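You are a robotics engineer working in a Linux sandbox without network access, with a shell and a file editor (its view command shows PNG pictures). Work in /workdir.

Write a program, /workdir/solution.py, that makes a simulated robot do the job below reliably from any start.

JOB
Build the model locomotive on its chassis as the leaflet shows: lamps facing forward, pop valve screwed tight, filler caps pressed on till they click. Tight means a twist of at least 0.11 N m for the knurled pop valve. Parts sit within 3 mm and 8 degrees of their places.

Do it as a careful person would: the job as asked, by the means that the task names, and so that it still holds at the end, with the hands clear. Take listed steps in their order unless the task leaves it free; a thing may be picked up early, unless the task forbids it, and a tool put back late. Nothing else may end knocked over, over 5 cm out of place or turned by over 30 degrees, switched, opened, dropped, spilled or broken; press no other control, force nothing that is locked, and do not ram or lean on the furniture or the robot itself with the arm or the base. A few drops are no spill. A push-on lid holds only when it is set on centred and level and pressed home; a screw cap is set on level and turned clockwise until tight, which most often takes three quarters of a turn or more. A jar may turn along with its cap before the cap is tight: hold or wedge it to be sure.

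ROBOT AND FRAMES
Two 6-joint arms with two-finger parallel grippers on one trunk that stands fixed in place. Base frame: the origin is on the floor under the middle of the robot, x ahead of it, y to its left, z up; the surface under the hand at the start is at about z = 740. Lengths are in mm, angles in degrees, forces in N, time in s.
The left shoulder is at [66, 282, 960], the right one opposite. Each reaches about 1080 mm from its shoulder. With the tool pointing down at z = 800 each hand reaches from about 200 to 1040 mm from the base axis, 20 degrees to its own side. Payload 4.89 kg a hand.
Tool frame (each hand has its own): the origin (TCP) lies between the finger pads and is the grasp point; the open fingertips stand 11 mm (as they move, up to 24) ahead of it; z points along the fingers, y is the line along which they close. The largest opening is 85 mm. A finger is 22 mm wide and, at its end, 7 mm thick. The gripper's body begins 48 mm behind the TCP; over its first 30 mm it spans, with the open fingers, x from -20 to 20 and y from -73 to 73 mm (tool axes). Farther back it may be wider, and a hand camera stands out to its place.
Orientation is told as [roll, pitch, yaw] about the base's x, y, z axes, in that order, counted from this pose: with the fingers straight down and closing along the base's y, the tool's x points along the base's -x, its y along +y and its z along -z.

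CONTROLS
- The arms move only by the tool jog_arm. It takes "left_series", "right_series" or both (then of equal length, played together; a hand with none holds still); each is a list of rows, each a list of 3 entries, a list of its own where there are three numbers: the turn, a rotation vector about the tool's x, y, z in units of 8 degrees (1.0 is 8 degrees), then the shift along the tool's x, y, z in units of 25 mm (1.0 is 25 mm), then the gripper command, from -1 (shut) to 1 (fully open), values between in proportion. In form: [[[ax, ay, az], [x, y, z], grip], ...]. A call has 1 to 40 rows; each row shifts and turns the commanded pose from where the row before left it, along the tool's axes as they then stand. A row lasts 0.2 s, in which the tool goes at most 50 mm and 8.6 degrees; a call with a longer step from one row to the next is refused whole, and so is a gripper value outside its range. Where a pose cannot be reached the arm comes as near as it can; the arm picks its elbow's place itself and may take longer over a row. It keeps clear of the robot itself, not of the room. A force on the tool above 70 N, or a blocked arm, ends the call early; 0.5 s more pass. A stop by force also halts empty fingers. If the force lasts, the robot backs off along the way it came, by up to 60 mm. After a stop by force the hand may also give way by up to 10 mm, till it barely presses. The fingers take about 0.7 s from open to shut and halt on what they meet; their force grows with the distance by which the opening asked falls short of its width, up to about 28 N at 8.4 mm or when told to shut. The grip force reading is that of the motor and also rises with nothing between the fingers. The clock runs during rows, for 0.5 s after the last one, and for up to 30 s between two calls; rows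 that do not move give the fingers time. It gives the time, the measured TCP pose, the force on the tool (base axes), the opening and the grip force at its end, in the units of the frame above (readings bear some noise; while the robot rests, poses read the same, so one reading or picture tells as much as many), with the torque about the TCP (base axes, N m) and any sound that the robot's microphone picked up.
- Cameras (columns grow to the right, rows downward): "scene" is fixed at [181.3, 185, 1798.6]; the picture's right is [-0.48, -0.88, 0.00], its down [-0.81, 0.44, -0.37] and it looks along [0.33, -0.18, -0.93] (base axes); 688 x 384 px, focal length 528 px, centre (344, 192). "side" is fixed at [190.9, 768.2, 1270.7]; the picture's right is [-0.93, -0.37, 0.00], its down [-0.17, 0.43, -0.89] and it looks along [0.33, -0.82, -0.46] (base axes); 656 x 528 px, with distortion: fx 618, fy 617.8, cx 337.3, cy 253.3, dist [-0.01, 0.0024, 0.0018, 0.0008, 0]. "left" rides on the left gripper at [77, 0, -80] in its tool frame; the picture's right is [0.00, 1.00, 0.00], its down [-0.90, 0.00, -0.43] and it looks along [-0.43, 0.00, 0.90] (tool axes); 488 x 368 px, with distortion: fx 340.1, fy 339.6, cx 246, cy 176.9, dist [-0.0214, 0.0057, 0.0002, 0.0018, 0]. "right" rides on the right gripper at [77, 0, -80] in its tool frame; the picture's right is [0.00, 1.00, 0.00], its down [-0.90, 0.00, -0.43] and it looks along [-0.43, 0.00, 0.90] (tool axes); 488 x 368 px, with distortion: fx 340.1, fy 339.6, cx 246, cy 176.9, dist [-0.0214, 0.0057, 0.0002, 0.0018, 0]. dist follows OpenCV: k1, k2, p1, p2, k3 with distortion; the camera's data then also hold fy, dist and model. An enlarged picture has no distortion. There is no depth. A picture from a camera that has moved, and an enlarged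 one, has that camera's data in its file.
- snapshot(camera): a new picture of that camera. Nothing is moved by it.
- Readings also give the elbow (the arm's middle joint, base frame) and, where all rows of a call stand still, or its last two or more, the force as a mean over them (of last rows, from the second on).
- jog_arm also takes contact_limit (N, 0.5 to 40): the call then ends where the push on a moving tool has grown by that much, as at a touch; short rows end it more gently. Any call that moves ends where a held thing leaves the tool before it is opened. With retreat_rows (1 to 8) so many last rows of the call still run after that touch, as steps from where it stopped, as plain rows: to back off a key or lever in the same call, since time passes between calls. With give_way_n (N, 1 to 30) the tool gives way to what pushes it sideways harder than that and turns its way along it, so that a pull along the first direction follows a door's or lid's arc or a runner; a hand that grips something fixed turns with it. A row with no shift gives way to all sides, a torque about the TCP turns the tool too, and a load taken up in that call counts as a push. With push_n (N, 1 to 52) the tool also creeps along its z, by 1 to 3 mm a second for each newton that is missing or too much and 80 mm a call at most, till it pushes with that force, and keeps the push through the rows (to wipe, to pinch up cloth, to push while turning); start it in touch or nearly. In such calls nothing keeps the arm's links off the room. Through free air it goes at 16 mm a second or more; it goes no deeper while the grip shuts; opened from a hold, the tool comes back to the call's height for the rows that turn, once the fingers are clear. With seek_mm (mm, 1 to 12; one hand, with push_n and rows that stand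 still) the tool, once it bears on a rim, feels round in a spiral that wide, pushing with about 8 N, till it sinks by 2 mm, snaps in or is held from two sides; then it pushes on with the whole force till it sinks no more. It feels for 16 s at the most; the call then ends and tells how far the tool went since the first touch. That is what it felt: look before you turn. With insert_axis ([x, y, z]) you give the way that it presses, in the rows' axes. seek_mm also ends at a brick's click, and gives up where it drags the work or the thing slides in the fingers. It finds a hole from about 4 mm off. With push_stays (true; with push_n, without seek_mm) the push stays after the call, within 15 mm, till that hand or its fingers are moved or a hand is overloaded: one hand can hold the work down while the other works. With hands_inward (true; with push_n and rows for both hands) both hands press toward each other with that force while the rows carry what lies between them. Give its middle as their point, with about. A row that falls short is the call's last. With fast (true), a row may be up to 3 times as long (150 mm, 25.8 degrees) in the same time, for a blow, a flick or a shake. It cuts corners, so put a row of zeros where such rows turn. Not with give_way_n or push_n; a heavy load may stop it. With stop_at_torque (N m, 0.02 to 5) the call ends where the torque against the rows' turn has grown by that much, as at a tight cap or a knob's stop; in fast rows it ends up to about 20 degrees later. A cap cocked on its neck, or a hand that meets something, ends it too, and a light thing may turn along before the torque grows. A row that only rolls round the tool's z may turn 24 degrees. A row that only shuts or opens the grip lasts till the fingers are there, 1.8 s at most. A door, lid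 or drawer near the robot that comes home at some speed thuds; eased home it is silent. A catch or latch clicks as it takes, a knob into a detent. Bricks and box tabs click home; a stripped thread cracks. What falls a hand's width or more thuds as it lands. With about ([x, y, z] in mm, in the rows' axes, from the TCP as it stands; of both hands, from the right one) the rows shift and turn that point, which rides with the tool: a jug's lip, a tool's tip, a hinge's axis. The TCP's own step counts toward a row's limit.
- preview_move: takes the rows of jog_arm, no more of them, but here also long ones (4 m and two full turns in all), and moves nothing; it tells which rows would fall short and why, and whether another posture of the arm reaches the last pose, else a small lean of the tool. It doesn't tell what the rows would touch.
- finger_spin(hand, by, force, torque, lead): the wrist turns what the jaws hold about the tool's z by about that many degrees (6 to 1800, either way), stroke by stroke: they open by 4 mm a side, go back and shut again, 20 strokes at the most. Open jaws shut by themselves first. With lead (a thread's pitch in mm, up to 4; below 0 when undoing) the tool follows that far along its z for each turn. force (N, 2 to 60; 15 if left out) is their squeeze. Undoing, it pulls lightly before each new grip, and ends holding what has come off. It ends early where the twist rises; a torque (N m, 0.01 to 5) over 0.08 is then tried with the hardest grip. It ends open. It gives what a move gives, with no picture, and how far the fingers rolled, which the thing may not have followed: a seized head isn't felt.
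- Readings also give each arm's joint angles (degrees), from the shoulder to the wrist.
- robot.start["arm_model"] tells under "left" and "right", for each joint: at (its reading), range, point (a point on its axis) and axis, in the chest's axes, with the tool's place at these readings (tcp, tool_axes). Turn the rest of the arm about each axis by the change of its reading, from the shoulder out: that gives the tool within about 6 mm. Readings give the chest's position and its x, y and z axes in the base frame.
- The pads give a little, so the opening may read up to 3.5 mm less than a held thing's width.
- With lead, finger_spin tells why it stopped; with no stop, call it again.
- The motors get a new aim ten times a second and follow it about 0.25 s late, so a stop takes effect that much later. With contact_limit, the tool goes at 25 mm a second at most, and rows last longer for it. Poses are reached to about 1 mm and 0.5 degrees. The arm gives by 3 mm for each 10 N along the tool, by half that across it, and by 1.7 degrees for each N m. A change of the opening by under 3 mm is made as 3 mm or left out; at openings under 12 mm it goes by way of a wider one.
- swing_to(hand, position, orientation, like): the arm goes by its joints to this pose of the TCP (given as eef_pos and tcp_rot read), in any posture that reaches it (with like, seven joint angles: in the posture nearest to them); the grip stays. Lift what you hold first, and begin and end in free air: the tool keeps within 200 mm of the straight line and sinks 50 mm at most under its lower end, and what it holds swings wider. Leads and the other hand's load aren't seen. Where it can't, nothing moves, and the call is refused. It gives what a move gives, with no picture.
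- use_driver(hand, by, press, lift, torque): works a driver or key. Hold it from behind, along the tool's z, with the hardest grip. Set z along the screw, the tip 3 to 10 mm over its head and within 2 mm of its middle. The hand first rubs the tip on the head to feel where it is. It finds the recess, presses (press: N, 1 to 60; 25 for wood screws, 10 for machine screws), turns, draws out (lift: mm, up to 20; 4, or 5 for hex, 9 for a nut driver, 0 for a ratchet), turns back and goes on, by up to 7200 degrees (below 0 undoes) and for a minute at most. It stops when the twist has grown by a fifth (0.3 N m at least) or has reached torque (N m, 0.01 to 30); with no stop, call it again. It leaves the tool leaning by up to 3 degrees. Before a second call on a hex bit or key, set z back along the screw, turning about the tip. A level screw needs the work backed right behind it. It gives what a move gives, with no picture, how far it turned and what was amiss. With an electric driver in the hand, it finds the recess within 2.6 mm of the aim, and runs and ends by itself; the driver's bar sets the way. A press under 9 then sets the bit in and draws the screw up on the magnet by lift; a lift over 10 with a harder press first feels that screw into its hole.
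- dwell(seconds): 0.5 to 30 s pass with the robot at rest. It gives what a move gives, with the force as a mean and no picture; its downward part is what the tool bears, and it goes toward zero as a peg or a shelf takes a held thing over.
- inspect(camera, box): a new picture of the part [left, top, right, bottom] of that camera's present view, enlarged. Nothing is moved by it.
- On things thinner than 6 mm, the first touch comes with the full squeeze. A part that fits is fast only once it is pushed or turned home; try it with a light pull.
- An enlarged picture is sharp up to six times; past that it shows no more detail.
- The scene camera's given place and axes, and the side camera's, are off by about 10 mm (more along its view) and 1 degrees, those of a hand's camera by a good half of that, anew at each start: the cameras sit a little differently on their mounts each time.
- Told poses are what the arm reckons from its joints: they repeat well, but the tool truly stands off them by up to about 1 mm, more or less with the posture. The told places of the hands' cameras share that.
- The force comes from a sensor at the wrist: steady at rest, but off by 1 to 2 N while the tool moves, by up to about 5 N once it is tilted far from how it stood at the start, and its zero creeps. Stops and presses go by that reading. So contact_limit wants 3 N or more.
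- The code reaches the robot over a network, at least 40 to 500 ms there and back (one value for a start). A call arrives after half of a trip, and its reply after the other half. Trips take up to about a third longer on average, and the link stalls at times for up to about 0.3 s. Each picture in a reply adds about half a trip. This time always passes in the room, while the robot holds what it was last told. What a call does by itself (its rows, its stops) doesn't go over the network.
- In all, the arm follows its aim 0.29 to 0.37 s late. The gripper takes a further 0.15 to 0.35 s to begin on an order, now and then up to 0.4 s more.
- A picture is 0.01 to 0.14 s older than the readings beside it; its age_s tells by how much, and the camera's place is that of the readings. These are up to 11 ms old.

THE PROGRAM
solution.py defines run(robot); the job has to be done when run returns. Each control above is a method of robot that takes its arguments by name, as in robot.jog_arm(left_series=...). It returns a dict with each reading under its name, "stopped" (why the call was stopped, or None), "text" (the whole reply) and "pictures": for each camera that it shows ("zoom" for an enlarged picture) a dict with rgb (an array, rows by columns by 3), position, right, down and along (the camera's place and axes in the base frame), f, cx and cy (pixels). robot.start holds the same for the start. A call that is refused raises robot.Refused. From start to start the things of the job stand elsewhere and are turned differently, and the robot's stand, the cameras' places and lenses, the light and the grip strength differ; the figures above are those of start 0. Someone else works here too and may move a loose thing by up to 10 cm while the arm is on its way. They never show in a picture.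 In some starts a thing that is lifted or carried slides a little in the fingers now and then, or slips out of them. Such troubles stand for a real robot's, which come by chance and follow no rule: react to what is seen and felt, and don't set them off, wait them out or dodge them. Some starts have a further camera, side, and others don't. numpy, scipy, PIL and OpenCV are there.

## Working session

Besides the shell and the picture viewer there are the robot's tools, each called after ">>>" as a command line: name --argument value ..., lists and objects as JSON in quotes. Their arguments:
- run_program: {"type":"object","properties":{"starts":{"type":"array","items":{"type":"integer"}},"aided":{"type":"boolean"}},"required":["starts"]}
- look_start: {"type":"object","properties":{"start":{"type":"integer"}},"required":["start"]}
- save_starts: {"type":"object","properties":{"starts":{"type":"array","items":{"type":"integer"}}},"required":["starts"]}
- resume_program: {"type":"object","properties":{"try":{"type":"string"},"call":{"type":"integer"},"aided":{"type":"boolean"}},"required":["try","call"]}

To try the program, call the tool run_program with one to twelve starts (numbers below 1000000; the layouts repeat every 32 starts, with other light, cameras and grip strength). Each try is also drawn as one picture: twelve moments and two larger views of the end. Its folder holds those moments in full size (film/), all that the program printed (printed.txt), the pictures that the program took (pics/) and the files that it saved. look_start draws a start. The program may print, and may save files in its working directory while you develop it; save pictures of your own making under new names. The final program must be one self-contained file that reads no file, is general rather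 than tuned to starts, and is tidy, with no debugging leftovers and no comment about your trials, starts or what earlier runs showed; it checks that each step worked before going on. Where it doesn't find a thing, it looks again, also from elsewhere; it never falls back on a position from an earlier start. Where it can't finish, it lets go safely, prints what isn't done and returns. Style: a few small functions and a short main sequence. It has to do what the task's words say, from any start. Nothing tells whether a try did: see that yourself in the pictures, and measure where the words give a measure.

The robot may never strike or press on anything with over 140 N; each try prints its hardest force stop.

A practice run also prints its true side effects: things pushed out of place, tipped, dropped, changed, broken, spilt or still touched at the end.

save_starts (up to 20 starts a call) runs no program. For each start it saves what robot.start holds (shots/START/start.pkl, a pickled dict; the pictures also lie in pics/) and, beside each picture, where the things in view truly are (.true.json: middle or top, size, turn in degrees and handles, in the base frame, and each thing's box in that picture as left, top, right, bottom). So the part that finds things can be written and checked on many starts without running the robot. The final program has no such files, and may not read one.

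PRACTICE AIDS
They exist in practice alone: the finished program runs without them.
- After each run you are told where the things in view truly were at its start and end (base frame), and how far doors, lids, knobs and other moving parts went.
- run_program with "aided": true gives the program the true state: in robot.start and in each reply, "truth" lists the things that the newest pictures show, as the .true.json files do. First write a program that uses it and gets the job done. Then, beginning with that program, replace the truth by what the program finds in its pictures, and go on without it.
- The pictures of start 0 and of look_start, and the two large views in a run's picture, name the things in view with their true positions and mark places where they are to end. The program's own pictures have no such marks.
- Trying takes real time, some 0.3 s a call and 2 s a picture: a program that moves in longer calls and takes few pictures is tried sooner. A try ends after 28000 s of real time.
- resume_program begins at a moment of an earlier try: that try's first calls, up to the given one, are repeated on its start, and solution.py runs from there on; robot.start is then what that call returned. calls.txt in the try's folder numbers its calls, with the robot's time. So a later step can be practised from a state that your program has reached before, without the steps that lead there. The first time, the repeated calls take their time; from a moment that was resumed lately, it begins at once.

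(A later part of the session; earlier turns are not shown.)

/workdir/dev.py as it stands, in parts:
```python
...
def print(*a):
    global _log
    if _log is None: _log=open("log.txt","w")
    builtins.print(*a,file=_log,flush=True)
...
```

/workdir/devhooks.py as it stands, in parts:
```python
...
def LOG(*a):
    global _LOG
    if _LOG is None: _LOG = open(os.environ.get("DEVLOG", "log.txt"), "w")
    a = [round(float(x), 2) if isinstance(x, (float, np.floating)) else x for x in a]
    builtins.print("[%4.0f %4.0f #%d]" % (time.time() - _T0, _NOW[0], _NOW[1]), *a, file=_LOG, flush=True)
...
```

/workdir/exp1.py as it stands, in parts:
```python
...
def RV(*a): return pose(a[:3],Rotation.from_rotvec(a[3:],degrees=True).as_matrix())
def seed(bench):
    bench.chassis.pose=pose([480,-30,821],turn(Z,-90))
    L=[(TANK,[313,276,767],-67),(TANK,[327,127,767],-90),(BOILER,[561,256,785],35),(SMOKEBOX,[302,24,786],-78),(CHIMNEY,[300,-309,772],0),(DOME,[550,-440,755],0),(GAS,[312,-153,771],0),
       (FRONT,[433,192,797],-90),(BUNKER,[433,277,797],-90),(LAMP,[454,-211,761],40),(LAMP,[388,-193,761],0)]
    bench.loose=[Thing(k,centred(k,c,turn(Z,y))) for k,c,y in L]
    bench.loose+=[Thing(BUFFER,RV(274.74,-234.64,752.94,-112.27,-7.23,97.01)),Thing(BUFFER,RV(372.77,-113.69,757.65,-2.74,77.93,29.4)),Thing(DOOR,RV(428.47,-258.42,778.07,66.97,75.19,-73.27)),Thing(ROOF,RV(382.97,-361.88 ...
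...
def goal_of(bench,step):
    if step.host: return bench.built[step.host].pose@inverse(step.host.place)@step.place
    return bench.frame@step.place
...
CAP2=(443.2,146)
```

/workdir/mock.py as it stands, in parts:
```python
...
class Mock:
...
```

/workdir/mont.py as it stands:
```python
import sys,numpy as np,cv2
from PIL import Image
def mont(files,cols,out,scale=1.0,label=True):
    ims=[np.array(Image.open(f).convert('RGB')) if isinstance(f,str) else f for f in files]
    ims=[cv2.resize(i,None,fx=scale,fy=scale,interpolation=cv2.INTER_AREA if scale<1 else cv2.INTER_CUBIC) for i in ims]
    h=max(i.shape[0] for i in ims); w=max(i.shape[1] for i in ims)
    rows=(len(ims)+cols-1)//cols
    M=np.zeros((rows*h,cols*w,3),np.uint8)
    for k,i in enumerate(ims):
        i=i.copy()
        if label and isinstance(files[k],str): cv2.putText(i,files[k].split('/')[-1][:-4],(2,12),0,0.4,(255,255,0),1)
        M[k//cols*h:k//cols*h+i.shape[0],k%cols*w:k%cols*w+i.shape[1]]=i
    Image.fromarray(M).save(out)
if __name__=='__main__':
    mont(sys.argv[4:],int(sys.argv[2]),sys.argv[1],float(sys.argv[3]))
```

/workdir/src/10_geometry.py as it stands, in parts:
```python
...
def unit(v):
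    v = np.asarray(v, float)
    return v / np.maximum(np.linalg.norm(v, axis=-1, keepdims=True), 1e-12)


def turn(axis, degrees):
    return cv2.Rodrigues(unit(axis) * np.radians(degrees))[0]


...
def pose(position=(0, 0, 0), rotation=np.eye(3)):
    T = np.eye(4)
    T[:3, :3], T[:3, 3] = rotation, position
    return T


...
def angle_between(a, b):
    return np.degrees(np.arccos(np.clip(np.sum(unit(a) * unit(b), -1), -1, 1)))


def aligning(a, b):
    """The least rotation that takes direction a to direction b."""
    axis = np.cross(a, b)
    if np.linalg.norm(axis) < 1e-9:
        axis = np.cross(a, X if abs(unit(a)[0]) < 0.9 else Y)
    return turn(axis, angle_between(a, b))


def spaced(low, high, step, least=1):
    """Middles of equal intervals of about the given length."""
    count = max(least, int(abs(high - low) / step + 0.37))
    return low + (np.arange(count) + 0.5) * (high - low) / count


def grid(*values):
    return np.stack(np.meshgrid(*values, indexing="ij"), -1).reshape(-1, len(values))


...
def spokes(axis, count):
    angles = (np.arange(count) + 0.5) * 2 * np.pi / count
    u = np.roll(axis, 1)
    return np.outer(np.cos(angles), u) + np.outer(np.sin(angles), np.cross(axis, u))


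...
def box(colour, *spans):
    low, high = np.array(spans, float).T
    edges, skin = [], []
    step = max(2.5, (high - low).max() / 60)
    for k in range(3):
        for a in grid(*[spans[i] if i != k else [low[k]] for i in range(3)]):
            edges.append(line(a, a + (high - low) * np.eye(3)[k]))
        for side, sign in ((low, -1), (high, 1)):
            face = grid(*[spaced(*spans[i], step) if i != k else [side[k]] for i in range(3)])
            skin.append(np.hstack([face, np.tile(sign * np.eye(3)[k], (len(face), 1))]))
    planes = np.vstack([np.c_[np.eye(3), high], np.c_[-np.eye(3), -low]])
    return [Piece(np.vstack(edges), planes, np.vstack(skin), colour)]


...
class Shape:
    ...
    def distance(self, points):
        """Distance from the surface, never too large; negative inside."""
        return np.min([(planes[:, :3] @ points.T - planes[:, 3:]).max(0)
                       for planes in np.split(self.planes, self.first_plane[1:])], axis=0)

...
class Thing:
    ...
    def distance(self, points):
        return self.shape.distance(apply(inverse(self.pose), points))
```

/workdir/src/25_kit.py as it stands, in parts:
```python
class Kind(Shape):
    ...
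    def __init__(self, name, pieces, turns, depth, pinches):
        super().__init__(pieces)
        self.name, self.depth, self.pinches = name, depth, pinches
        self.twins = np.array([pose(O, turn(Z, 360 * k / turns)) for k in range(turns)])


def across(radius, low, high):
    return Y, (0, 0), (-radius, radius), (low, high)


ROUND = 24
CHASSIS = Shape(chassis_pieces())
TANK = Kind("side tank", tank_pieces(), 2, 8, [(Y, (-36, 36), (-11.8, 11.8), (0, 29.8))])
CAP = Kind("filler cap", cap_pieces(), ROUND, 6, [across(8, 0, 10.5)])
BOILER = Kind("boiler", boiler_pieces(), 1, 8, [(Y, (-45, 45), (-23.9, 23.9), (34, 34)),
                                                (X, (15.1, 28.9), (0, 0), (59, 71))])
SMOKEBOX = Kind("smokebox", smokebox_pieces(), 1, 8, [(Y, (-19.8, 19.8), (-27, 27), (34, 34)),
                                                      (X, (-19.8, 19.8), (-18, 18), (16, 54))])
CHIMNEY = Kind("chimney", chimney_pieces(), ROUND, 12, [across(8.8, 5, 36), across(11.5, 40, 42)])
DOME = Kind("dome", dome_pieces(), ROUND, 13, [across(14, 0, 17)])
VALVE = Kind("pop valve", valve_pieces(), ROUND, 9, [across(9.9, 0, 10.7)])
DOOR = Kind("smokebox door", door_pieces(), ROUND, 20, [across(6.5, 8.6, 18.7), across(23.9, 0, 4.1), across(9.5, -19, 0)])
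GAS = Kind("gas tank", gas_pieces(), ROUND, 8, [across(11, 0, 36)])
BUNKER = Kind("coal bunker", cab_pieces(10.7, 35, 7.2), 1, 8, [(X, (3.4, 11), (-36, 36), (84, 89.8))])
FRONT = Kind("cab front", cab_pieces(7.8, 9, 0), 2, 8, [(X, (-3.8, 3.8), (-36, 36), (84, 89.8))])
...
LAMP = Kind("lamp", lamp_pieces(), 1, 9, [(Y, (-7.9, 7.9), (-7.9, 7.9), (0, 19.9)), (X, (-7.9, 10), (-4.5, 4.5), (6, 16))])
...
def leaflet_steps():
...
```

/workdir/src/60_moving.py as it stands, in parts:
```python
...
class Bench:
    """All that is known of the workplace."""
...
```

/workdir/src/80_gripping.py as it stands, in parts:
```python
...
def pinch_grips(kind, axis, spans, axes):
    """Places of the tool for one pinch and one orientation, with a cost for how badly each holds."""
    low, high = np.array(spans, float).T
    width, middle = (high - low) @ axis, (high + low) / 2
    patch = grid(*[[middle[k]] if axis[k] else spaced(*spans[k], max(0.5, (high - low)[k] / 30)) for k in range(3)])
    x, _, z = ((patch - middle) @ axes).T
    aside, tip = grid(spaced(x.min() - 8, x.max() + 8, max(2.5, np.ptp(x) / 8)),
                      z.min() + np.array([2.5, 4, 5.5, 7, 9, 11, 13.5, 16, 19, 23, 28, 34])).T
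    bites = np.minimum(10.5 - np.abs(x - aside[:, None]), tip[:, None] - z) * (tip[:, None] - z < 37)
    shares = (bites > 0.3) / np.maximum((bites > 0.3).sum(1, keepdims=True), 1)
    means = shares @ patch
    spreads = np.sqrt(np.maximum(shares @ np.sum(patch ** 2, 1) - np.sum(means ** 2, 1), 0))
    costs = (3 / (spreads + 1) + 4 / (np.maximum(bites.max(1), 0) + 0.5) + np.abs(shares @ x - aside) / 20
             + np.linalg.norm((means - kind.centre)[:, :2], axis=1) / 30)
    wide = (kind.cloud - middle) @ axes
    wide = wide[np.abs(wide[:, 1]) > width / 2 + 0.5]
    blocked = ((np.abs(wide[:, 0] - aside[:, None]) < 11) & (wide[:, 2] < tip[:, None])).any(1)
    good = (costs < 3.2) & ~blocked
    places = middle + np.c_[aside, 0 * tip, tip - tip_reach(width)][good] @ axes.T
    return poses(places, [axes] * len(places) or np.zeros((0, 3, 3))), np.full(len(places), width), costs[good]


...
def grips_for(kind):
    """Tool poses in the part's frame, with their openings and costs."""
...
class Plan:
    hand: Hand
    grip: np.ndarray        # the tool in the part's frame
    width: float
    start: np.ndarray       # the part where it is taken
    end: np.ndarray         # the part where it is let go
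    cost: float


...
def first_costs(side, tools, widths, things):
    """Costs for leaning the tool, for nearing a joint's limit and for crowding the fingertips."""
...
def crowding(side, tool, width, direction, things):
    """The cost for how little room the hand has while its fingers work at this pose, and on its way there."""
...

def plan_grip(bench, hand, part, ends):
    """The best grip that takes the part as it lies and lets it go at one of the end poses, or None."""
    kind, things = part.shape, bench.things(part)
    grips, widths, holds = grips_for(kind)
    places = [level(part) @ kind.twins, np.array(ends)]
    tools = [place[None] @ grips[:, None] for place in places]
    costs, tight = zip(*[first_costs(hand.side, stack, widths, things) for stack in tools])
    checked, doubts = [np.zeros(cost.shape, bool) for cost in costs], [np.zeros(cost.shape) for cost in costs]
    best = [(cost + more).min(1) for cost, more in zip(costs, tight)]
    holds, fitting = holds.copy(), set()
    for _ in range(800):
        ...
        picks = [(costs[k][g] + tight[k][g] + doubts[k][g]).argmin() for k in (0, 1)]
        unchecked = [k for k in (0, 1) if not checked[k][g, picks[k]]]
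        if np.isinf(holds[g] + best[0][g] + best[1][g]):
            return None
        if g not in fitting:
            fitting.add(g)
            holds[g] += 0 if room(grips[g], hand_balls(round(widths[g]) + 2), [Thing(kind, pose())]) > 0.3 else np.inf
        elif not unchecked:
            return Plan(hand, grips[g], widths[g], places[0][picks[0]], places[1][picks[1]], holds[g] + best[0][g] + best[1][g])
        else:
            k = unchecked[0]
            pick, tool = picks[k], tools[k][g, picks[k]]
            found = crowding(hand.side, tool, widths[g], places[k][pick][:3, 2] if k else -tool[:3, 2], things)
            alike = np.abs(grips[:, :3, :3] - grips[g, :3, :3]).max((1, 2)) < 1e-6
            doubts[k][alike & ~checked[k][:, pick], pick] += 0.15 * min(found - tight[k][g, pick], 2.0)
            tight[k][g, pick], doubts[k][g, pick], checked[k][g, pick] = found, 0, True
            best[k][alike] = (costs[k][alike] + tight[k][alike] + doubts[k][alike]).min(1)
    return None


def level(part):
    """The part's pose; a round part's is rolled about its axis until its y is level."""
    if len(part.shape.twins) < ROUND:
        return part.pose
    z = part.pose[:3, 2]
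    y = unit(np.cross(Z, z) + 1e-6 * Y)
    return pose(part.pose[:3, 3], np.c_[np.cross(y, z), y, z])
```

```bash
cd /workdir; cat exp1.py devhooks.py core.py build.py L
```

```text
def centred(k,c,R): return pose(np.array(c,float)-R@k.centre,R)
def RV(*a): return pose(a[:3],Rotation.from_rotvec(a[3:],degrees=True).as_matrix())
def seed(bench):
    bench.chassis.pose=pose([480,-30,821],turn(Z,-90))
    L=[(TANK,[313,276,767],-67),(TANK,[327,127,767],-90),(BOILER,[561,256,785],35),(SMOKEBOX,[302,24,786],-78),(CHIMNEY,[300,-309,772],0),(DOME,[550,-440,755],0),(GAS,[312,-153,771],0),
       (FRONT,[433,192,797],-90),(BUNKER,[433,277,797],-90),(LAMP,[454,-211,761],40),(LAMP,[388,-193,761],0)]
    bench.loose=[Thing(k,centred(k,c,turn(Z,y))) for k,c,y in L]
    bench.loose+=[Thing(BUFFER,RV(274.74,-234.64,752.94,-112.27,-7.23,97.01)),Thing(BUFFER,RV(372.77,-113.69,757.65,-2.74,77.93,29.4)),Thing(DOOR,RV(428.47,-258.42,778.07,66.97,75.19,-73.27)),Thing(ROOF,RV(382.97,-361.88,756.23,1.42,-7.89,-15.75))]
def examine(bench,hand,part,n=2):
    views=[]; T0=part.pose
    for _ in range(n):
        views.append(next_view(bench,hand,part,views))
        part.pose=fit_edges(part.shape,part.pose,views,bench.things(part),reaches=(3,2,1.2,.7,.4,.3),prior=(T0,np.diag([.5,.5,3,1,1,.1])))
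    LOG('examined',getattr(part.shape,'name',''),P6(part.pose),'moved',P6(inverse(T0)@part.pose),'support',edge_support(part.shape,part.pose,views,bench.things(part)),'views',[v.index for v in views])
    return views
def goal_of(bench,step):
    if step.host: return bench.built[step.host].pose@inverse(step.host.place)@step.place
    return bench.frame@step.place
def best_plan(bench,part,ends,depth):
    t=time.time(); plans=[p for h in bench.hands for p in [plan_grip(bench,h,part,ends)] if p]
    for p in plans: LOG('  plan',p.hand.side,'cost',p.cost,'w',p.width,'grip',p.grip[:3,3],'z',p.grip[:3,2],'leans',angle_between((p.start@p.grip)[:3,2],-Z).round(),angle_between((p.end@p.grip)[:3,2],-Z).round(),'t',time.time()-t)
    return min(plans,key=lambda p:p.cost) if plans else None
def state(hand,end,tag):
    part=hand.load[0]; r=hand.robot.last
    LOG('   ',tag,'off seat',P6(inverse(end)@hand.pose@hand.load[1]),'F',hand.force,'Tq',r.get(hand.side+'_wrist_torque'),'op',hand.opening)
def inhand(bench,hand):
    part,held=hand.load; v=hand.view(apply(part.pose,part.shape.hull)); T0=hand.pose@held
    T=fit_edges(part.shape,T0,[v],reaches=(1.5,1,.6,.4,.3)); LOG('    in hand',P6(inverse(hand.pose)@T@inverse(held)),edge_support(part.shape,T,[v]),'view',v.index)
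    return v
def pick(bench,part,ends,depth):
    hand=bench.hands[int(part.centre[1]>bench.frame[1,3])]
    make_way_for(bench,hand)
    if hand.asked<OPEN: hand.set_fingers(OPEN)
    examine(bench,hand,part)
    plan=best_plan(bench,part,ends,depth); hand=plan.hand
    make_way_for(bench,hand); take(bench,plan,part); inhand(bench,hand)
    if part.shape is DOOR: hand.slide(shifted(hand.pose,plan.start[:3,2]*24),4)
    hand.slide(way_out(bench,hand,hand.pose,Z,12),5); LOG('    lifted F',hand.force)
    return plan
def release(bench,plan):
    hand=plan.hand; hand.load=None; hand.set_fingers(min(plan.width+2*FINGER_GAP,OPEN))
    hand.slide(way_out(bench,hand,hand.pose,plan.end[:3,2],20),6); hand.slide(advanced(hand.pose,-20),10); hand.set_fingers(OPEN)
def mount(bench,step,part,forces=(6,12,25)):
    goal=goal_of(bench,step); k=step.kind
    plan=pick(bench,part,goal@k.twins,k.depth); hand=plan.hand; end=plan.end
    tool=lambda h: advanced(end,h)@inverse(hand.load[1])
    above=way_out(bench,hand,tool(0),end[:3,2],k.depth+8); travel(bench,hand,shifted(above,6*end[:3,2])); hand.slide(above,3); hand.slide(tool(k.depth+3),5,contact_limit=5); state(hand,end,'over'); inhand(bench,hand)
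    hand.slide(tool(-3),2,contact_limit=4); state(hand,end,'touch')
    for f in forces:
        hand.push(-end[:3,2],f,rows=8); state(hand,end,'push %d'%f)
    if (inverse(end)@hand.pose@hand.load[1])[2,3]>2:
        hand.push(-end[:3,2],15,seek_mm=4); state(hand,end,'seek')
    inhand(bench,hand)
    hand.load=None; part.pose=goal; bench.loose.remove(part); bench.built[step]=part; release(bench,plan)
    examine(bench,hand,part); LOG('SEATED',k.name,P6(inverse(goal)@part.pose))
def begin(robot):
    robot=Spy(robot); bench=Bench(robot); seed(bench)
    bench.loose+=[Thing(VALVE,RV(386.45,-4.02,759.75,98.45,-74.2,121.11)),Thing(CAP,pose([395,131,749])),Thing(CAP,pose([CAP2[0],CAP2[1],749]))]
    for i,h in enumerate(bench.hands):
        make_way_for(bench,h); calibrate(bench,h,i==0)
    LOG('frame',P6(bench.frame))
    return bench
def run(robot):
    try:
        bench=begin(robot)
        for step in leaflet_steps():
            if step.kind is VALVE: continue
            LOG('=====',step.kind.name)
            try: mount(bench,step,[p for p in bench.loose if p.shape is step.kind][0])
            except (Setback,AttributeError) as e:
                LOG('SETBACK',repr(e))
                if any(h.load for h in bench.hands): raise
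                for h in bench.hands:
                    if h.asked<OPEN: h.set_fingers(min(OPEN,h.opening+8)); h.slide(advanced(h.pose,-50)); h.set_fingers(OPEN)
    except Exception: LOG(traceback.format_exc())
    dump(); pickle.dump(_NOW,open('now.pkl','wb'))
CAP2=(443.2,146)
import builtins, time, pickle, os, traceback
_LOG = None; _T0 = time.time(); _NOW = [0.0, 0]; SAVED = []
np.set_printoptions(precision=2, suppress=True, linewidth=200)
def LOG(*a):
    global _LOG
    if _LOG is None: _LOG = open(os.environ.get("DEVLOG", "log.txt"), "w")
    a = [round(float(x), 2) if isinstance(x, (float, np.floating)) else x for x in a]
    builtins.print("[%4.0f %4.0f #%d]" % (time.time() - _T0, _NOW[0], _NOW[1]), *a, file=_LOG, flush=True)
def P6(T): return np.r_[T[:3, 3], turn_vector(T)].round(2)
class Spy:
    """passes calls on, counts them and logs stops and sounds"""
    def __init__(s, robot): s._r = robot; s.start = robot.start; s.Refused = robot.Refused; s.last = robot.start
    def __getattr__(s, name):
        f = getattr(s._r, name)
        def call(**k):
            r = f(**k); _NOW[1] += 1; s.last = r
            if 'time_s' in r: _NOW[0] = r['time_s']
            extra = {n: v for n, v in r.items() if not n.startswith(('left', 'right', 'chest')) and n not in ('text', 'pictures', 'time_s', 'truth') and v}
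            if extra or name == 'finger_spin' or 'seek_mm' in k or 'out of reach' in r['text'] or 'fall short' in r['text']:
                LOG('   <', name, {n: v for n, v in k.items() if 'series' not in n}, extra, '|', ' / '.join(l for l in r['text'].splitlines() if not l.startswith(('left_', 'right_', 'chest', 'time_s', 'left joints', 'right joints')))[:330])
            return r
        return call
_view = Hand.view
def _saved_view(self, points=None):
    v = _view(self, points); v.index = len(SAVED); v.call = _NOW[1]
    SAVED.append(dict(call=_NOW[1], side=self.side, rgb=v.rgb, f=v.f, cx=v.middle[0], cy=v.middle[1], camera=v.camera, tool=self.pose, opening=self.opening,
                      truth=self.robot.last.get('truth'), known=[(getattr(t.shape, 'name', ''), t.pose.copy()) for t in (BENCH[0].loose + list(BENCH[0].built.values()))] if BENCH else None,
                      frame=BENCH[0].frame.copy() if BENCH else None))
    return v
Hand.view = _saved_view
BENCH = []
_init = Bench.__init__
def _binit(self, robot): _init(self, robot); BENCH[:] = [self]
Bench.__init__ = _binit
def dump(): pickle.dump(SAVED, open('views.pkl', 'wb'))
def overlay(view, things, scale=1, others=()):
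    im = cv2.resize(view.rgb, None, fx=scale, fy=scale, interpolation=cv2.INTER_CUBIC)
    for t in things:
        e = visible_edges(t.shape, t.pose, view, [o for o in others if o is not t])
        for u in view.project(apply(t.pose, e[:, :3])): cv2.circle(im, tuple(np.round((u + .5) * scale - .5).astype(int)), 0 if scale < 2 else 1, (0, 255, 255), -1)
    return im
import build,os
os.environ.setdefault('DEVLOG','/dev/stdout')
exec(build.core()+"\n\n"+open('/workdir/devhooks.py').read())
from mont import mont
def load_views(run):
    out=[]
    for d in pickle.load(open(f'/workdir/runs/{run}/views.pkl','rb')):
        v=View(d,d['camera'],[Thing(finger_shape(round(d['opening'])),d['tool'])]); v.d=d; out.append(v)
    return out
"""python3 build.py [extra dev files...] : joins src/*.py into solution.py; with extras it is a dev build that logs"""
import sys,glob,re
def core(): return "\n\n".join(open(f).read() for f in sorted(glob.glob('/workdir/src/*.py')))
if __name__=='__main__':
    s=core()
    if len(sys.argv)>1:
        s+="\n\n"+open('/workdir/devhooks.py').read()+"".join("\n\n"+open(f).read() for f in sys.argv[1:] if f!='dev')
    else:
        s=re.sub(r'^ *LOG\(.*\n','',s,flags=re.M)
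        assert 'LOG' not in s
    compile(s,'solution.py','exec')
    open('/workdir/solution.py','w').write(s); print(len(s.splitlines()),'lines')
#!/bin/bash
# L [run-prefix] : prints the log of the (last) run
d=$(ls -d /workdir/runs/$1* | tail -1); sed 's/np.float64//g; s/  */ /g; s/\([0-9]\.[0-9][0-9]\)[0-9]*/\1/g' $d/log.txt | cut -c1-${W:-240}
```

```bash
cd /workdir; ls shots shots/14 shots/14/pics; cat mont.py; cat mock.py; cat t6.py; python3 mont.py v/a.png 3 0.75 shots/0/pics/000_scene.png shots/1/pics/000_scene.png shots/3/pics/000_scene.png shots/5/pics/000_scene.png shots/7/pics/000_scene.png shots/9/pics/000_scene.png shots/11/pics/000_scene.png shots/13/pics/000_scene.png shots/14/pics/000_scene.png
```

```text
shots:
0
1
10
11
12
13
14
15
2
3
4
5
6
7
8
9

shots/14:
pics
start.pkl

shots/14/pics:
000_left.json
000_left.png
000_left.true.json
000_right.json
000_right.png
000_right.true.json
000_scene.json
000_scene.png
000_scene.true.json
000_side.json
000_side.png
000_side.true.json
import sys,numpy as np,cv2
from PIL import Image
def mont(files,cols,out,scale=1.0,label=True):
    ims=[np.array(Image.open(f).convert('RGB')) if isinstance(f,str) else f for f in files]
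    ims=[cv2.resize(i,None,fx=scale,fy=scale,interpolation=cv2.INTER_AREA if scale<1 else cv2.INTER_CUBIC) for i in ims]
    h=max(i.shape[0] for i in ims); w=max(i.shape[1] for i in ims)
    rows=(len(ims)+cols-1)//cols
    M=np.zeros((rows*h,cols*w,3),np.uint8)
    for k,i in enumerate(ims):
        i=i.copy()
        if label and isinstance(files[k],str): cv2.putText(i,files[k].split('/')[-1][:-4],(2,12),0,0.4,(255,255,0),1)
        M[k//cols*h:k//cols*h+i.shape[0],k%cols*w:k%cols*w+i.shape[1]]=i
    Image.fromarray(M).save(out)
if __name__=='__main__':
    mont(sys.argv[4:],int(sys.argv[2]),sys.argv[1],float(sys.argv[3]))
"""kinematic stand-in for the robot, for testing planners offline"""
class Mock:
    class Refused(Exception): pass
    def __init__(s,n):
        s.start=pickle.load(open(f'/workdir/shots/{n}/start.pkl','rb')); s.st={k:v for k,v in s.start.items() if k not in('pictures','arm_model')}; s.held={}; s.calls=0; s.rows=0
        s.T={h:pose(s.st[h+'_eef_pos'],Rotation.from_euler('xyz',s.st[h+'_tcp_rot'],degrees=True).as_matrix()@DOWN) for h in MIRROR}
    def preview_move(s,**k): return {'text':'every row is in reach'}
    def jog_arm(s,**k):
        s.calls+=1
        for h in MIRROR:
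            for r,t,g in k.get(h+'_series',[]):
                assert np.linalg.norm(r)*8<=8.6 and np.linalg.norm(t)*25<=50,(r,t)
                s.T[h]=s.T[h]@pose(np.array(t)*25,Rotation.from_rotvec(np.array(r)*8,degrees=True).as_matrix()); s.st[h+'_opening']=max(85*(g+1)/2,s.held.get(h,0)); s.rows+=1
            s.st[h+'_eef_pos']=s.T[h][:3,3].tolist(); s.st[h+'_tcp_rot']=Rotation.from_matrix(s.T[h][:3,:3]@DOWN).as_euler('xyz',degrees=True).tolist()
        s.st['text']=''; s.st['stopped']=None
        return dict(s.st)
from core import *
exec(open('mock.py').read()); exec(open('exp1.py').read())
r=Mock(14); bench=Bench(r); seed(bench)
bench.loose+=[Thing(VALVE,RV(386.45,-4.02,759.75,98.45,-74.2,121.11)),Thing(CAP,pose([395,131,749])),Thing(CAP,pose([CAP2[0],CAP2[1],749]))]
for step in leaflet_steps():
    k=step.kind; part=[p for p in bench.loose if p.shape is k][0]; goal=goal_of(bench,step); LOG('==',k.name)
    plan=best_plan(bench,part,goal@k.twins,k.depth)
    if plan:
      try:
        h=plan.hand; make_way_for(bench,h); tool=plan.start@plan.grip; h.set_fingers(plan.width+6); travel(bench,h,way_out(bench,h,tool,-tool[:3,2],24)); h.slide(tool); h.set_fingers(plan.width); h.load=part,inverse(plan.grip)
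        if k is DOOR: h.slide(shifted(h.pose,plan.start[:3,2]*24),4)
        h.slide(way_out(bench,h,h.pose,Z,12)); travel(bench,h,way_out(bench,h,plan.end@plan.grip,plan.end[:3,2],k.depth+8)); h.slide(plan.end@plan.grip)
      except Setback as e: LOG('FAIL',e)
      release(bench,plan)
    part.pose=goal; bench.loose.remove(part); bench.built[step]=part
LOG(r.calls,r.rows)
```

View /workdir/v/a.png

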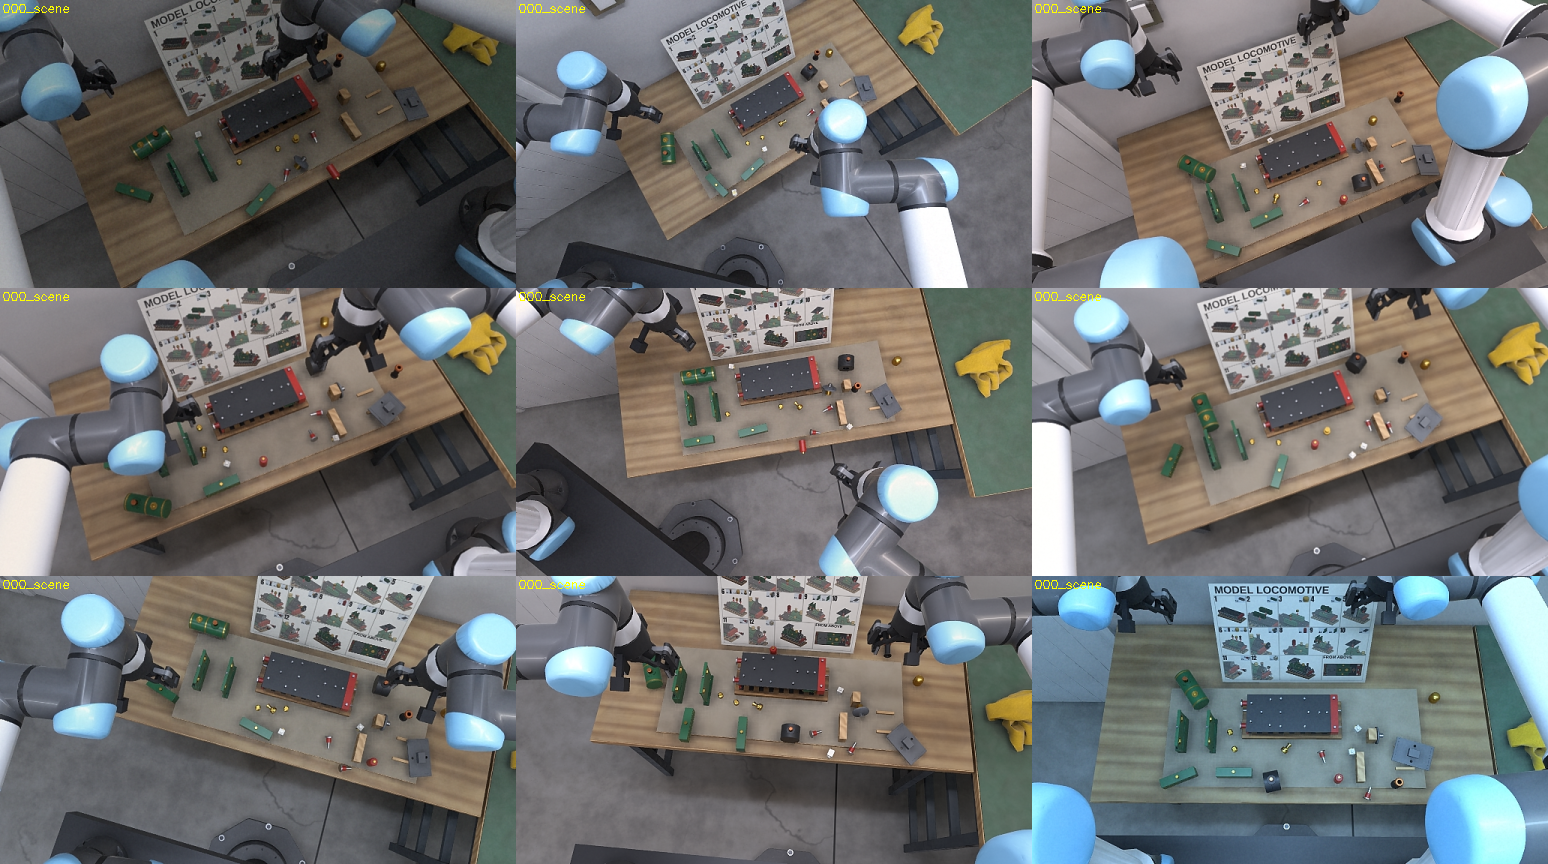

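```bash
cd /workdir; python3 - <<'E'
import re
s=open('src/25_kit.py').read()
s=s.replace('''        self.twins = np.array([pose(O, turn(Z, 360 * k / turns)) for k in range(turns)])
''','''        self.twins = np.array([pose(O, turn(Z, 360 * k / turns)) for k in range(turns)])
        points = grid(*[spaced(middle - half, middle + half, half / 14) for middle, half in zip(self.centre, self.half)])
        inside = self.distance(points) < 0
        self.balance, self.weight = points[inside].mean(0), inside.mean() * np.prod(2 * self.half) * 2.5e-5
        self.rests = self.resting_poses()

    def resting_poses(self):
        """The ways that the part can lie on level ground, with its centre over the origin."""
        def heights(ups):
            return ((self.balance - self.hull) @ ups.T).max(0)

        ups, found = -ConvexHull(self.hull).equations[:, :3], []
        if len(self.twins) == ROUND:
            ups = np.c_[np.hypot(ups[:, 0], ups[:, 1]), 0 * ups[:, 1], ups[:, 2]]
        for up in ups[np.argsort(heights(ups))]:
            if all(angle_between(self.twins[:, :3, :3] @ up, rest[2, :3]).min() > 25 for rest in found):
                R = aligning(up, Z)
                if heights(unit(Z + 0.12 * spokes(Z, 12)) @ R).min() > heights(up) - 0.1:
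                    found.append(pose(-(R @ self.centre) * [1, 1, 0] - (self.hull @ up).min() * Z, R))
        return np.array(found)
''')
s=s.replace("(X, (15.1, 28.9), (0, 0), (59, 71))","(X, (-31, 28.9), (0, 0), (59, 67))")
open('src/25_kit.py','w').write(s)
E
export OMP_NUM_THREADS=1 OPENBLAS_NUM_THREADS=1; cat > t8.py <<'E'
import time; t=time.time()
from core import *
print(time.time()-t)
for k in dict.fromkeys(s.kind for s in leaflet_steps()):
    print(k.name,'w',round(k.weight,2),k.balance.round(1),[tuple(r[2,:3].round(2)) for r in k.rests].__repr__().replace('np.float64',''))
E
python3 t8.py
```

```text
2.3082661628723145
side tank w 1.68 [ 0.   0.  14.9] [((0.0), (1.0), (0.0)), ((0.0), (0.0), (1.0)), ((-0.0), (0.6), (-0.8)), ((0.0), (0.0), (-1.0)), ((1.0), (0.0), (0.0))]
filler cap w 0.06 [-0.   0.   6.1] [((0.0), (0.0), (1.0)), ((0.0), (0.0), (-1.0)), ((1.0), (0.0), (0.0)), ((0.66), (0.0), (-0.75))]
boiler w 5.45 [ 0.2 -0.  31.3] [((0.0), (0.93), (0.36)), ((0.0), (-0.93), (0.36)), ((0.0), (1.0), (-0.07)), ((0.0), (-1.0), (-0.09)), ((0.0), (0.87), (-0.49)), ((0.0), (0.0), (1.0)), ((0.09), (0.16), (-0.98)), ((-1.0), (0.0), (0.0)), ((1.0), (0.0), (0.0))]
smokebox w 2.49 [ 0.1 -0.  31.6] [((-1.0), (0.0), (0.0)), ((1.0), (0.0), (0.0)), ((0.0), (0.92), (0.39)), ((0.0), (-0.92), (0.39)), ((0.0), (1.0), (-0.04)), ((0.0), (-1.0), (-0.04)), ((-0.0), (0.88), (-0.48)), ((-0.0), (-0.88), (-0.48)), ((0.0), (0.0), (1.0)), ((0.0), (0.0), (-1.0))]
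chimney w 0.3 [ 0.   0.  23.3] [((1.0), (0.0), (-0.01)), ((0.0), (0.0), (-1.0)), ((0.0), (0.0), (1.0))]
dome w 0.39 [ 0.1  0.  13.3] [((0.0), (0.0), (1.0)), ((1.0), (0.0), (0.0)), ((0.26), (0.0), (-0.97))]
pop valve w 0.12 [-0.   0.   9.7] [((0.0), (0.0), (1.0)), ((1.0), (0.0), (0.0)), ((0.0), (0.0), (-1.0))]
smokebox door w 0.47 [0.  0.  0.3] [((0.64), (0.0), (-0.77)), ((0.0), (0.0), (-1.0)), ((0.8), (0.0), (0.6)), ((0.0), (0.0), (1.0))]
gas tank w 0.36 [ 0.1 -0.  19.5] [((1.0), (0.0), (0.0)), ((0.0), (0.0), (1.0)), ((0.0), (0.0), (-1.0))]
coal bunker w 2.34 [ 1.6  0.  27.9] [((-1.0), (0.0), (0.0)), ((1.0), (0.0), (0.0)), ((0.0), (0.0), (1.0)), ((0.0), (-1.0), (0.0)), ((0.0), (1.0), (0.0))]
cab front w 1.13 [-0.  0. 37.] [((1.0), (0.0), (-0.05)), ((0.0), (0.0), (1.0)), ((0.0), (1.0), (0.0))]
cab roof w 0.79 [-0.   0.   3.6] [((0.0), (0.0), (1.0)), ((0.0), (0.0), (-1.0)), ((-1.0), (0.0), (0.0)), ((0.0), (1.0), (0.0))]
buffer w 0.09 [-0.  -0.   5.6] [((0.97), (0.0), (0.23)), ((0.0), (0.0), (-1.0)), ((0.0), (0.0), (1.0))]
lamp w 0.13 [ 0.4  0.  10.3] [((0.0), (-1.0), (0.0)), ((0.0), (1.0), (0.0)), ((1.0), (0.0), (0.0)), ((-1.0), (0.0), (0.0)), ((0.0), (0.0), (1.0)), ((-0.71), (-0.71), (-0.0)), ((-0.71), (0.71), (-0.0)), ((-0.82), (0.0), (-0.57)), ((-0.0), (-0.7), (-0.71)), ((-0.0), (0.7), (-0.71)), ((0.71), (0.0), (-0.71)), ((-0.37), (-0.37), (-0.85)), ((-0.37), (0.37), (-0.85)), ((0.0), (0.0), (-1.0)), ((0.34), (-0.39), (-0.86)), ((0.34), (0.39), (-0.86))]
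```

```bash
cd /workdir; python3 - <<'E'
s=open('src/10_geometry.py').read()
s=s.replace('''    edges, skin = [], []
    step = max(2.5''','''    edges, skin = [], [np.c_[grid(*spans), unit(grid(*[(-1, 1)] * 3))]]
    step = max(2.5''')
open('src/10_geometry.py','w').write(s)
s=open('src/25_kit.py').read()
s=s.replace("unit(Z + 0.12 * spokes(Z, 12)) @ R).min() > heights(up) - 0.1","unit(Z + 0.2 * spokes(Z, 12)) @ R).min() > heights(up) - 0.06")
open('src/25_kit.py','w').write(s)

s=open('src/80_gripping.py').read()
s=s.replace('''    costs = (3 / (spreads + 1) + 4 / (np.maximum(bites.max(1), 0) + 0.5) + np.abs(shares @ x - aside) / 20
             + np.linalg.norm((means - kind.centre)[:, :2], axis=1) / 30)''','''    costs = (3 / (spreads + 1) + (4 + kind.weight) / (np.maximum(bites.max(1), 0) + 0.5) + np.abs(shares @ x - aside) / 20
             + np.linalg.norm((means - kind.balance)[:, :2], axis=1) * (1 + kind.weight) / 50)''')
s=s.replace('''    end: np.ndarray         # the part where it is let go
    cost: float''','''    end: np.ndarray         # the part where it is let go
    way: np.ndarray         # the direction that it comes from to get there
    cost: float''')
s=s.replace('''def plan_grip(bench, hand, part, ends):
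    """The best grip that takes the part as it lies and lets it go at one of the end poses, or None."""
    kind, things = part.shape, bench.things(part)''','''def plan_grip(bench, hand, part, ends, way):
    """The best grip that takes the part as it lies and lets it go at one of the end poses, or None."""
    kind, things = part.shape, bench.things(part)''')
s=s.replace('''            return Plan(hand, grips[g], widths[g], places[0][picks[0]], places[1][picks[1]], holds[g] + best[0][g] + best[1][g])''','''            return Plan(hand, grips[g], widths[g], places[0][picks[0]], places[1][picks[1]], way,
                        holds[g] + best[0][g] + best[1][g])''')
s=s.replace("places[k][pick][:3, 2] if k else -tool[:3, 2]","way if k else -tool[:3, 2]")
open('src/80_gripping.py','w').write(s)
E
export OMP_NUM_THREADS=1 OPENBLAS_NUM_THREADS=1; python3 t8.py | cut -c1-250
cat > t9.py <<'E'
from core import *
exec(open('mock.py').read()); exec(open('exp1.py').read())
r=Mock(14); bench=Bench(r); seed(bench)
bench.loose+=[Thing(VALVE,RV(386.45,-4.02,759.75,98.45,-74.2,121.11)),Thing(CAP,pose([395,131,749])),Thing(CAP,pose([CAP2[0],CAP2[1],749]))]
for step in leaflet_steps():
    k=step.kind; part=[p for p in bench.loose if p.shape is k][0]; goal=goal_of(bench,step)
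    if k in(BOILER,LAMP,VALVE):
        LOG('==',k.name,len(grips_for(k)[0]),grips_for(k)[2].min())
        for h in bench.hands:
            grips,widths,holds=grips_for(k)
            for nm,place,way in(('start',level(part)@k.twins,None),('end',goal@k.twins,Z)):
                tools=place[None]@grips[:,None]; c,t=first_costs(h.side,tools,widths,bench.things(part)); tot=(c+t).min(1)+holds
                o=np.argsort(tot)[:60]; cr=[float(crowding(h.side,tools[g,(c+t)[g].argmin()],widths[g],Z,bench.things(part))) for g in o]
                LOG(h.side,nm,np.isfinite(tot).sum(),tot[o[0]],'crowd ok',np.isfinite(cr).sum(),[(widths[g].round(1),grips[g][:3,2].round(2).tolist(),round(x,1)) for g,x in zip(o,cr) if np.isfinite(x)][:2])
            p=plan_grip(bench,h,part,goal@k.twins,Z); LOG(h.side,p and (p.cost,p.width,p.grip[:3,3],p.grip[:3,2]))
    part.pose=goal; bench.loose.remove(part); bench.built[step]=part
E
python3 t9.py | sed 's/np.float64//g' | cut -c1-220
```

```text
1.9164576530456543
side tank w 1.68 [ 0.   0.  14.9] [((0.0), (1.0), (0.0)), ((0.0), (0.0), (1.0)), ((-0.0), (0.6), (-0.8)), ((0.0), (0.0), (-1.0)), ((1.0), (0.0), (0.0))]
filler cap w 0.06 [-0.   0.   6.1] [((0.0), (0.0), (1.0)), ((0.0), (0.0), (-1.0)), ((1.0), (0.0), (0.0)), ((0.66), (0.0), (-0.75))]
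boiler w 5.45 [ 0.2 -0.  31.3] [((0.0), (0.93), (0.36)), ((0.0), (-0.93), (0.36)), ((0.0), (1.0), (-0.07)), ((0.0), (-1.0), (-0.09)), ((0.0), (0.87), (-0.49)), ((0.0), (0.0), (1.0)), ((0.09), (0.0), (-1.0)), ((-1.0), (0.0), (0.0)), ((1.0), (0.0), (0.
smokebox w 2.49 [ 0.1 -0.  31.6] [((-1.0), (0.0), (0.0)), ((1.0), (0.0), (0.0)), ((0.0), (0.92), (0.39)), ((0.0), (-0.92), (0.39)), ((0.0), (1.0), (-0.04)), ((-0.0), (-1.0), (-0.04)), ((-0.0), (0.88), (-0.48)), ((-0.0), (-0.88), (-0.48)), ((0.0), (0.
chimney w 0.3 [ 0.   0.  23.3] [((1.0), (0.0), (-0.01)), ((0.0), (0.0), (-1.0)), ((0.0), (0.0), (1.0))]
dome w 0.39 [ 0.1  0.  13.3] [((0.0), (0.0), (1.0)), ((1.0), (0.0), (0.0))]
pop valve w 0.12 [-0.   0.   9.7] [((0.0), (0.0), (1.0)), ((1.0), (0.0), (0.0)), ((0.0), (0.0), (-1.0))]
smokebox door w 0.47 [0.  0.  0.3] [((0.64), (0.0), (-0.77)), ((0.0), (0.0), (-1.0)), ((0.8), (0.0), (0.6)), ((0.0), (0.0), (1.0))]
gas tank w 0.36 [ 0.1 -0.  19.5] [((1.0), (0.0), (0.0)), ((0.0), (0.0), (1.0)), ((0.0), (0.0), (-1.0))]
coal bunker w 2.34 [ 1.6  0.  27.9] [((-1.0), (0.0), (0.0)), ((1.0), (0.0), (0.0)), ((0.0), (0.0), (1.0)), ((0.0), (-1.0), (0.0)), ((0.0), (1.0), (0.0))]
cab front w 1.13 [-0.  0. 37.] [((1.0), (0.0), (-0.05)), ((0.0), (0.0), (1.0)), ((0.0), (1.0), (0.0))]
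cab roof w 0.79 [-0.   0.   3.6] [((0.0), (0.0), (1.0)), ((0.0), (0.0), (-1.0)), ((1.0), (0.0), (0.0)), ((0.0), (-1.0), (0.0))]
buffer w 0.09 [-0.  -0.   5.6] [((0.97), (0.0), (0.23)), ((0.0), (0.0), (-1.0)), ((0.0), (0.0), (1.0))]
lamp w 0.13 [ 0.4  0.  10.3] [((0.0), (-1.0), (0.0)), ((0.0), (1.0), (0.0)), ((1.0), (0.0), (0.0)), ((-1.0), (0.0), (0.0)), ((0.0), (0.0), (1.0)), ((0.71), (0.0), (-0.71)), ((0.0), (0.0), (-1.0))]
[   0    0 #0] == boiler 344 1.4
[   1    0 #0] right start 80 2.35 crowd ok 53 [((47.8), [0.26, 0.0, -0.97], 0.0), ((47.8), [0.26, 0.0, -0.97], 0.0)]
[   2    0 #0] right end 24 2.52 crowd ok 24 [((59.9), [0.0, -0.0, -1.0], 0.0), ((59.9), [0.0, -0.0, -1.0], 0.0)]
[   2    0 #0] right ((3.404048660902111), (59.9), array([-1.05, -1.33, 78.5 ]), array([ 0., -0., -1.]))
[   3    0 #0] left start 156 1.51 crowd ok 53 [((47.8), [-0.26, 0.0, -0.97], 0.0), ((47.8), [-0.26, 0.0, -0.97], 0.0)]
[   3    0 #0] left end 24 2.62 crowd ok 24 [((59.9), [0.0, -0.0, -1.0], 0.0), ((59.9), [0.0, -0.0, -1.0], 0.0)]
[   3    0 #0] left ((2.663599235840879), (59.9), array([-1.05, -1.33, 78.5 ]), array([ 0., -0., -1.]))
[   3    0 #0] == pop valve 2344 1.11
[   4    0 #0] right start 546 1.44 crowd ok 0 []
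[   5    0 #0] right end 246 1.35 crowd ok 59 [((19.8), [0.0, 0.0, -1.0], 0.7), ((19.8), [0.0, 0.0, -1.0], 0.7)]
[   6    0 #0] right None
[   6    0 #0] left start 272 1.46 crowd ok 2 [((19.8), [0.87, 0.0, 0.5], 0.4), ((19.8), [0.87, 0.0, 0.5], 0.7)]
[   8    0 #0] left end 246 1.37 crowd ok 60 [((19.8), [0.0, 0.0, -1.0], 0.7), ((19.8), [0.0, 0.0, -1.0], 0.7)]
[   9    0 #0] left None
[   9    0 #0] == lamp 12496 0.75
[   9    0 #0] right start 1931 0.95 crowd ok 0 []
[   9    0 #0] right end 2055 0.92 crowd ok 0 []
[  13    0 #0] right None
[  13    0 #0] left start 1660 1.61 crowd ok 0 []
[  14    0 #0] left end 2066 1.37 crowd ok 0 []
[  18    0 #0] left None
[  18    0 #0] == lamp 12496 0.75
[  18    0 #0] right start 742 1.48 crowd ok 8 [((15.8), [0.0, 0.0, -1.0], 0.4), ((17.9), [0.0, 0.26, -0.97], 1.7)]
[  18    0 #0] right end 2019 0.93 crowd ok 0 []
[  23    0 #0] right None
[  24    0 #0] left start 842 1.99 crowd ok 10 [((17.9), [0.0, 0.26, -0.97], 1.7), ((15.8), [0.0, 0.0, -1.0], 0.4)]
[  24    0 #0] left end 2126 1.37 crowd ok 0 []
[  29    0 #0] left None
```

```bash
cd /workdir; export OMP_NUM_THREADS=1 OPENBLAS_NUM_THREADS=1; cat > t9.py <<'E'
from core import *
exec(open('mock.py').read()); exec(open('exp1.py').read())
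r=Mock(14); bench=Bench(r); seed(bench)
bench.loose+=[Thing(VALVE,RV(386.45,-4.02,759.75,98.45,-74.2,121.11)),Thing(CAP,pose([395,131,749])),Thing(CAP,pose([CAP2[0],CAP2[1],749]))]
for step in leaflet_steps():
    k=step.kind; part=[p for p in bench.loose if p.shape is k][0]; goal=goal_of(bench,step)
    if k in(LAMP,):
        h=bench.hands[0]
        grips,widths,holds=grips_for(k)
        for nm,place,way in(('start',level(part)@k.twins,None),('end',goal@k.twins,Z)):
            t0=time.time(); tools=place[None]@grips[:,None]; c,t=first_costs(h.side,tools,widths,bench.things(part)); tot=(c+t).min(1)+holds; t1=time.time()
            o=np.argsort(tot)[:np.isfinite(tot).sum()][::2]; cr=[float(crowding(h.side,tools[g,0],widths[g],Z,bench.things(part))) for g in o]
            LOG(h.side,nm,len(o),'ok',np.isfinite(cr).sum(),'t',t1-t0,time.time()-t1)
            for i in np.argsort(np.array(cr)+holds[o]+c[o,0])[:6]: g=o[i]; LOG('   rank',2*i,widths[g],grips[g][:3,3],grips[g][:3,2],grips[g][:3,0],holds[g],c[g,0],cr[i])
    part.pose=goal; bench.loose.remove(part); bench.built[step]=part
E
python3 t9.py | sed 's/np.float64//g' | cut -c1-220
```

```text
[   6    0 #0] right start 966 ok 18 t 0.03 5.22
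[   6    0 #0]    rank 498 17.9 [ 1.05  1.23 35.81] [ 0. -0. -1.] [ 0.  1. -0.] 1.78 0.06 0.31
[   6    0 #0]    rank 402 15.8 [-4.03  0.   39.8 ] [ 0.26  0.   -0.97] [ 0.97 -0.    0.26] 1.55 0.19 0.46
[   6    0 #0]    rank 760 15.8 [-4.42  0.   41.25] [ 0.26  0.   -0.97] [ 0.97 -0.    0.26] 1.94 0.19 0.13
[   6    0 #0]    rank 266 15.8 [-6.5   0.   39.14] [ 0.26  0.   -0.97] [-0.97  0.   -0.26] 1.34 0.19 0.94
[   6    0 #0]    rank 934 17.9 [ 1.05  1.23 37.31] [ 0. -0. -1.] [ 0. -1.  0.] 2.27 0.06 0.3
[   6    0 #0]    rank 532 15.8 [-6.89  0.   40.59] [ 0.26  0.   -0.97] [ 0.97 -0.    0.26] 1.69 0.19 0.79
[  13    0 #0] right end 1028 ok 158 t 0.07 6.83
[  13    0 #0]    rank 126 17.9 [ 1.05  7.71 30.41] [ 0.   -0.26 -0.97] [ 0.   -0.97  0.26] 1.24 0.1 0.0
[  13    0 #0]    rank 90 17.9 [ 1.05  5.37 31.04] [ 0.   -0.26 -0.97] [ 0.   -0.97  0.26] 1.13 0.1 0.15
[  13    0 #0]    rank 210 17.9 [ 1.05  7.19 28.48] [ 0.   -0.26 -0.97] [ 0.   -0.97  0.26] 1.13 0.1 0.27
[  13    0 #0]    rank 96 17.9 [ 1.05  4.85 29.11] [ 0.   -0.26 -0.97] [ 0.   -0.97  0.26] 1.02 0.1 0.38
[  13    0 #0]    rank 220 17.9 [ 1.05 10.05 29.78] [ 0.   -0.26 -0.97] [ 0.   -0.97  0.26] 1.38 0.1 0.03
[  13    0 #0]    rank 244 17.9 [ 1.05 10.65 29.44] [ 0.   -0.5  -0.87] [ 0.   -0.87  0.5 ] 1.12 0.32 0.11
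[  15    0 #0] right start 371 ok 51 t 0.03 1.98
[  15    0 #0]    rank 28 15.8 [ 9.12  0.   32.68] [ 0.  0. -1.] [-1.  0. -0.] 1.37 0.09 0.22
[  15    0 #0]    rank 36 15.8 [ 9.12  0.   34.68] [ 0.  0. -1.] [-1.  0. -0.] 1.42 0.09 0.22
[  15    0 #0]    rank 40 15.8 [11.73  0.   32.68] [ 0.  0. -1.] [-1.  0. -0.] 1.68 0.08 0.0
[  15    0 #0]    rank 56 15.8 [11.73  0.   34.68] [ 0.  0. -1.] [-1.  0. -0.] 1.75 0.08 0.0
[  15    0 #0]    rank 80 15.8 [11.73  0.   36.68] [ 0.  0. -1.] [-1.  0. -0.] 1.84 0.08 0.0
[  15    0 #0]    rank 30 15.8 [11.73  0.   30.18] [ 0.  0. -1.] [-1.  0. -0.] 1.62 0.09 0.37
[  22    0 #0] right end 1010 ok 219 t 0.05 7.54
[  22    0 #0]    rank 98 17.9 [ 1.05 -5.37 31.04] [ 0.    0.26 -0.97] [ 0.   -0.97 -0.26] 1.13 0.15 0.15
[  22    0 #0]    rank 182 17.9 [ 1.05 -7.71 30.41] [ 0.    0.26 -0.97] [-0.    0.97  0.26] 1.24 0.22 0.0
[  22    0 #0]    rank 220 17.9 [ 1.05 -5.89 32.97] [ 0.    0.26 -0.97] [-0.    0.97  0.26] 1.3 0.22 0.02
[  22    0 #0]    rank 232 17.9 [ 1.05 -7.19 28.48] [ 0.    0.26 -0.97] [ 0.   -0.97 -0.26] 1.13 0.15 0.27
[  22    0 #0]    rank 248 17.9 [ 1.05 -8.23 32.34] [ 0.    0.26 -0.97] [ 0.   -0.97 -0.26] 1.42 0.15 0.0
[  22    0 #0]    rank 270 17.9 [ 1.05 -7.19 28.48] [ 0.    0.26 -0.97] [-0.    0.97  0.26] 1.13 0.22 0.27
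```

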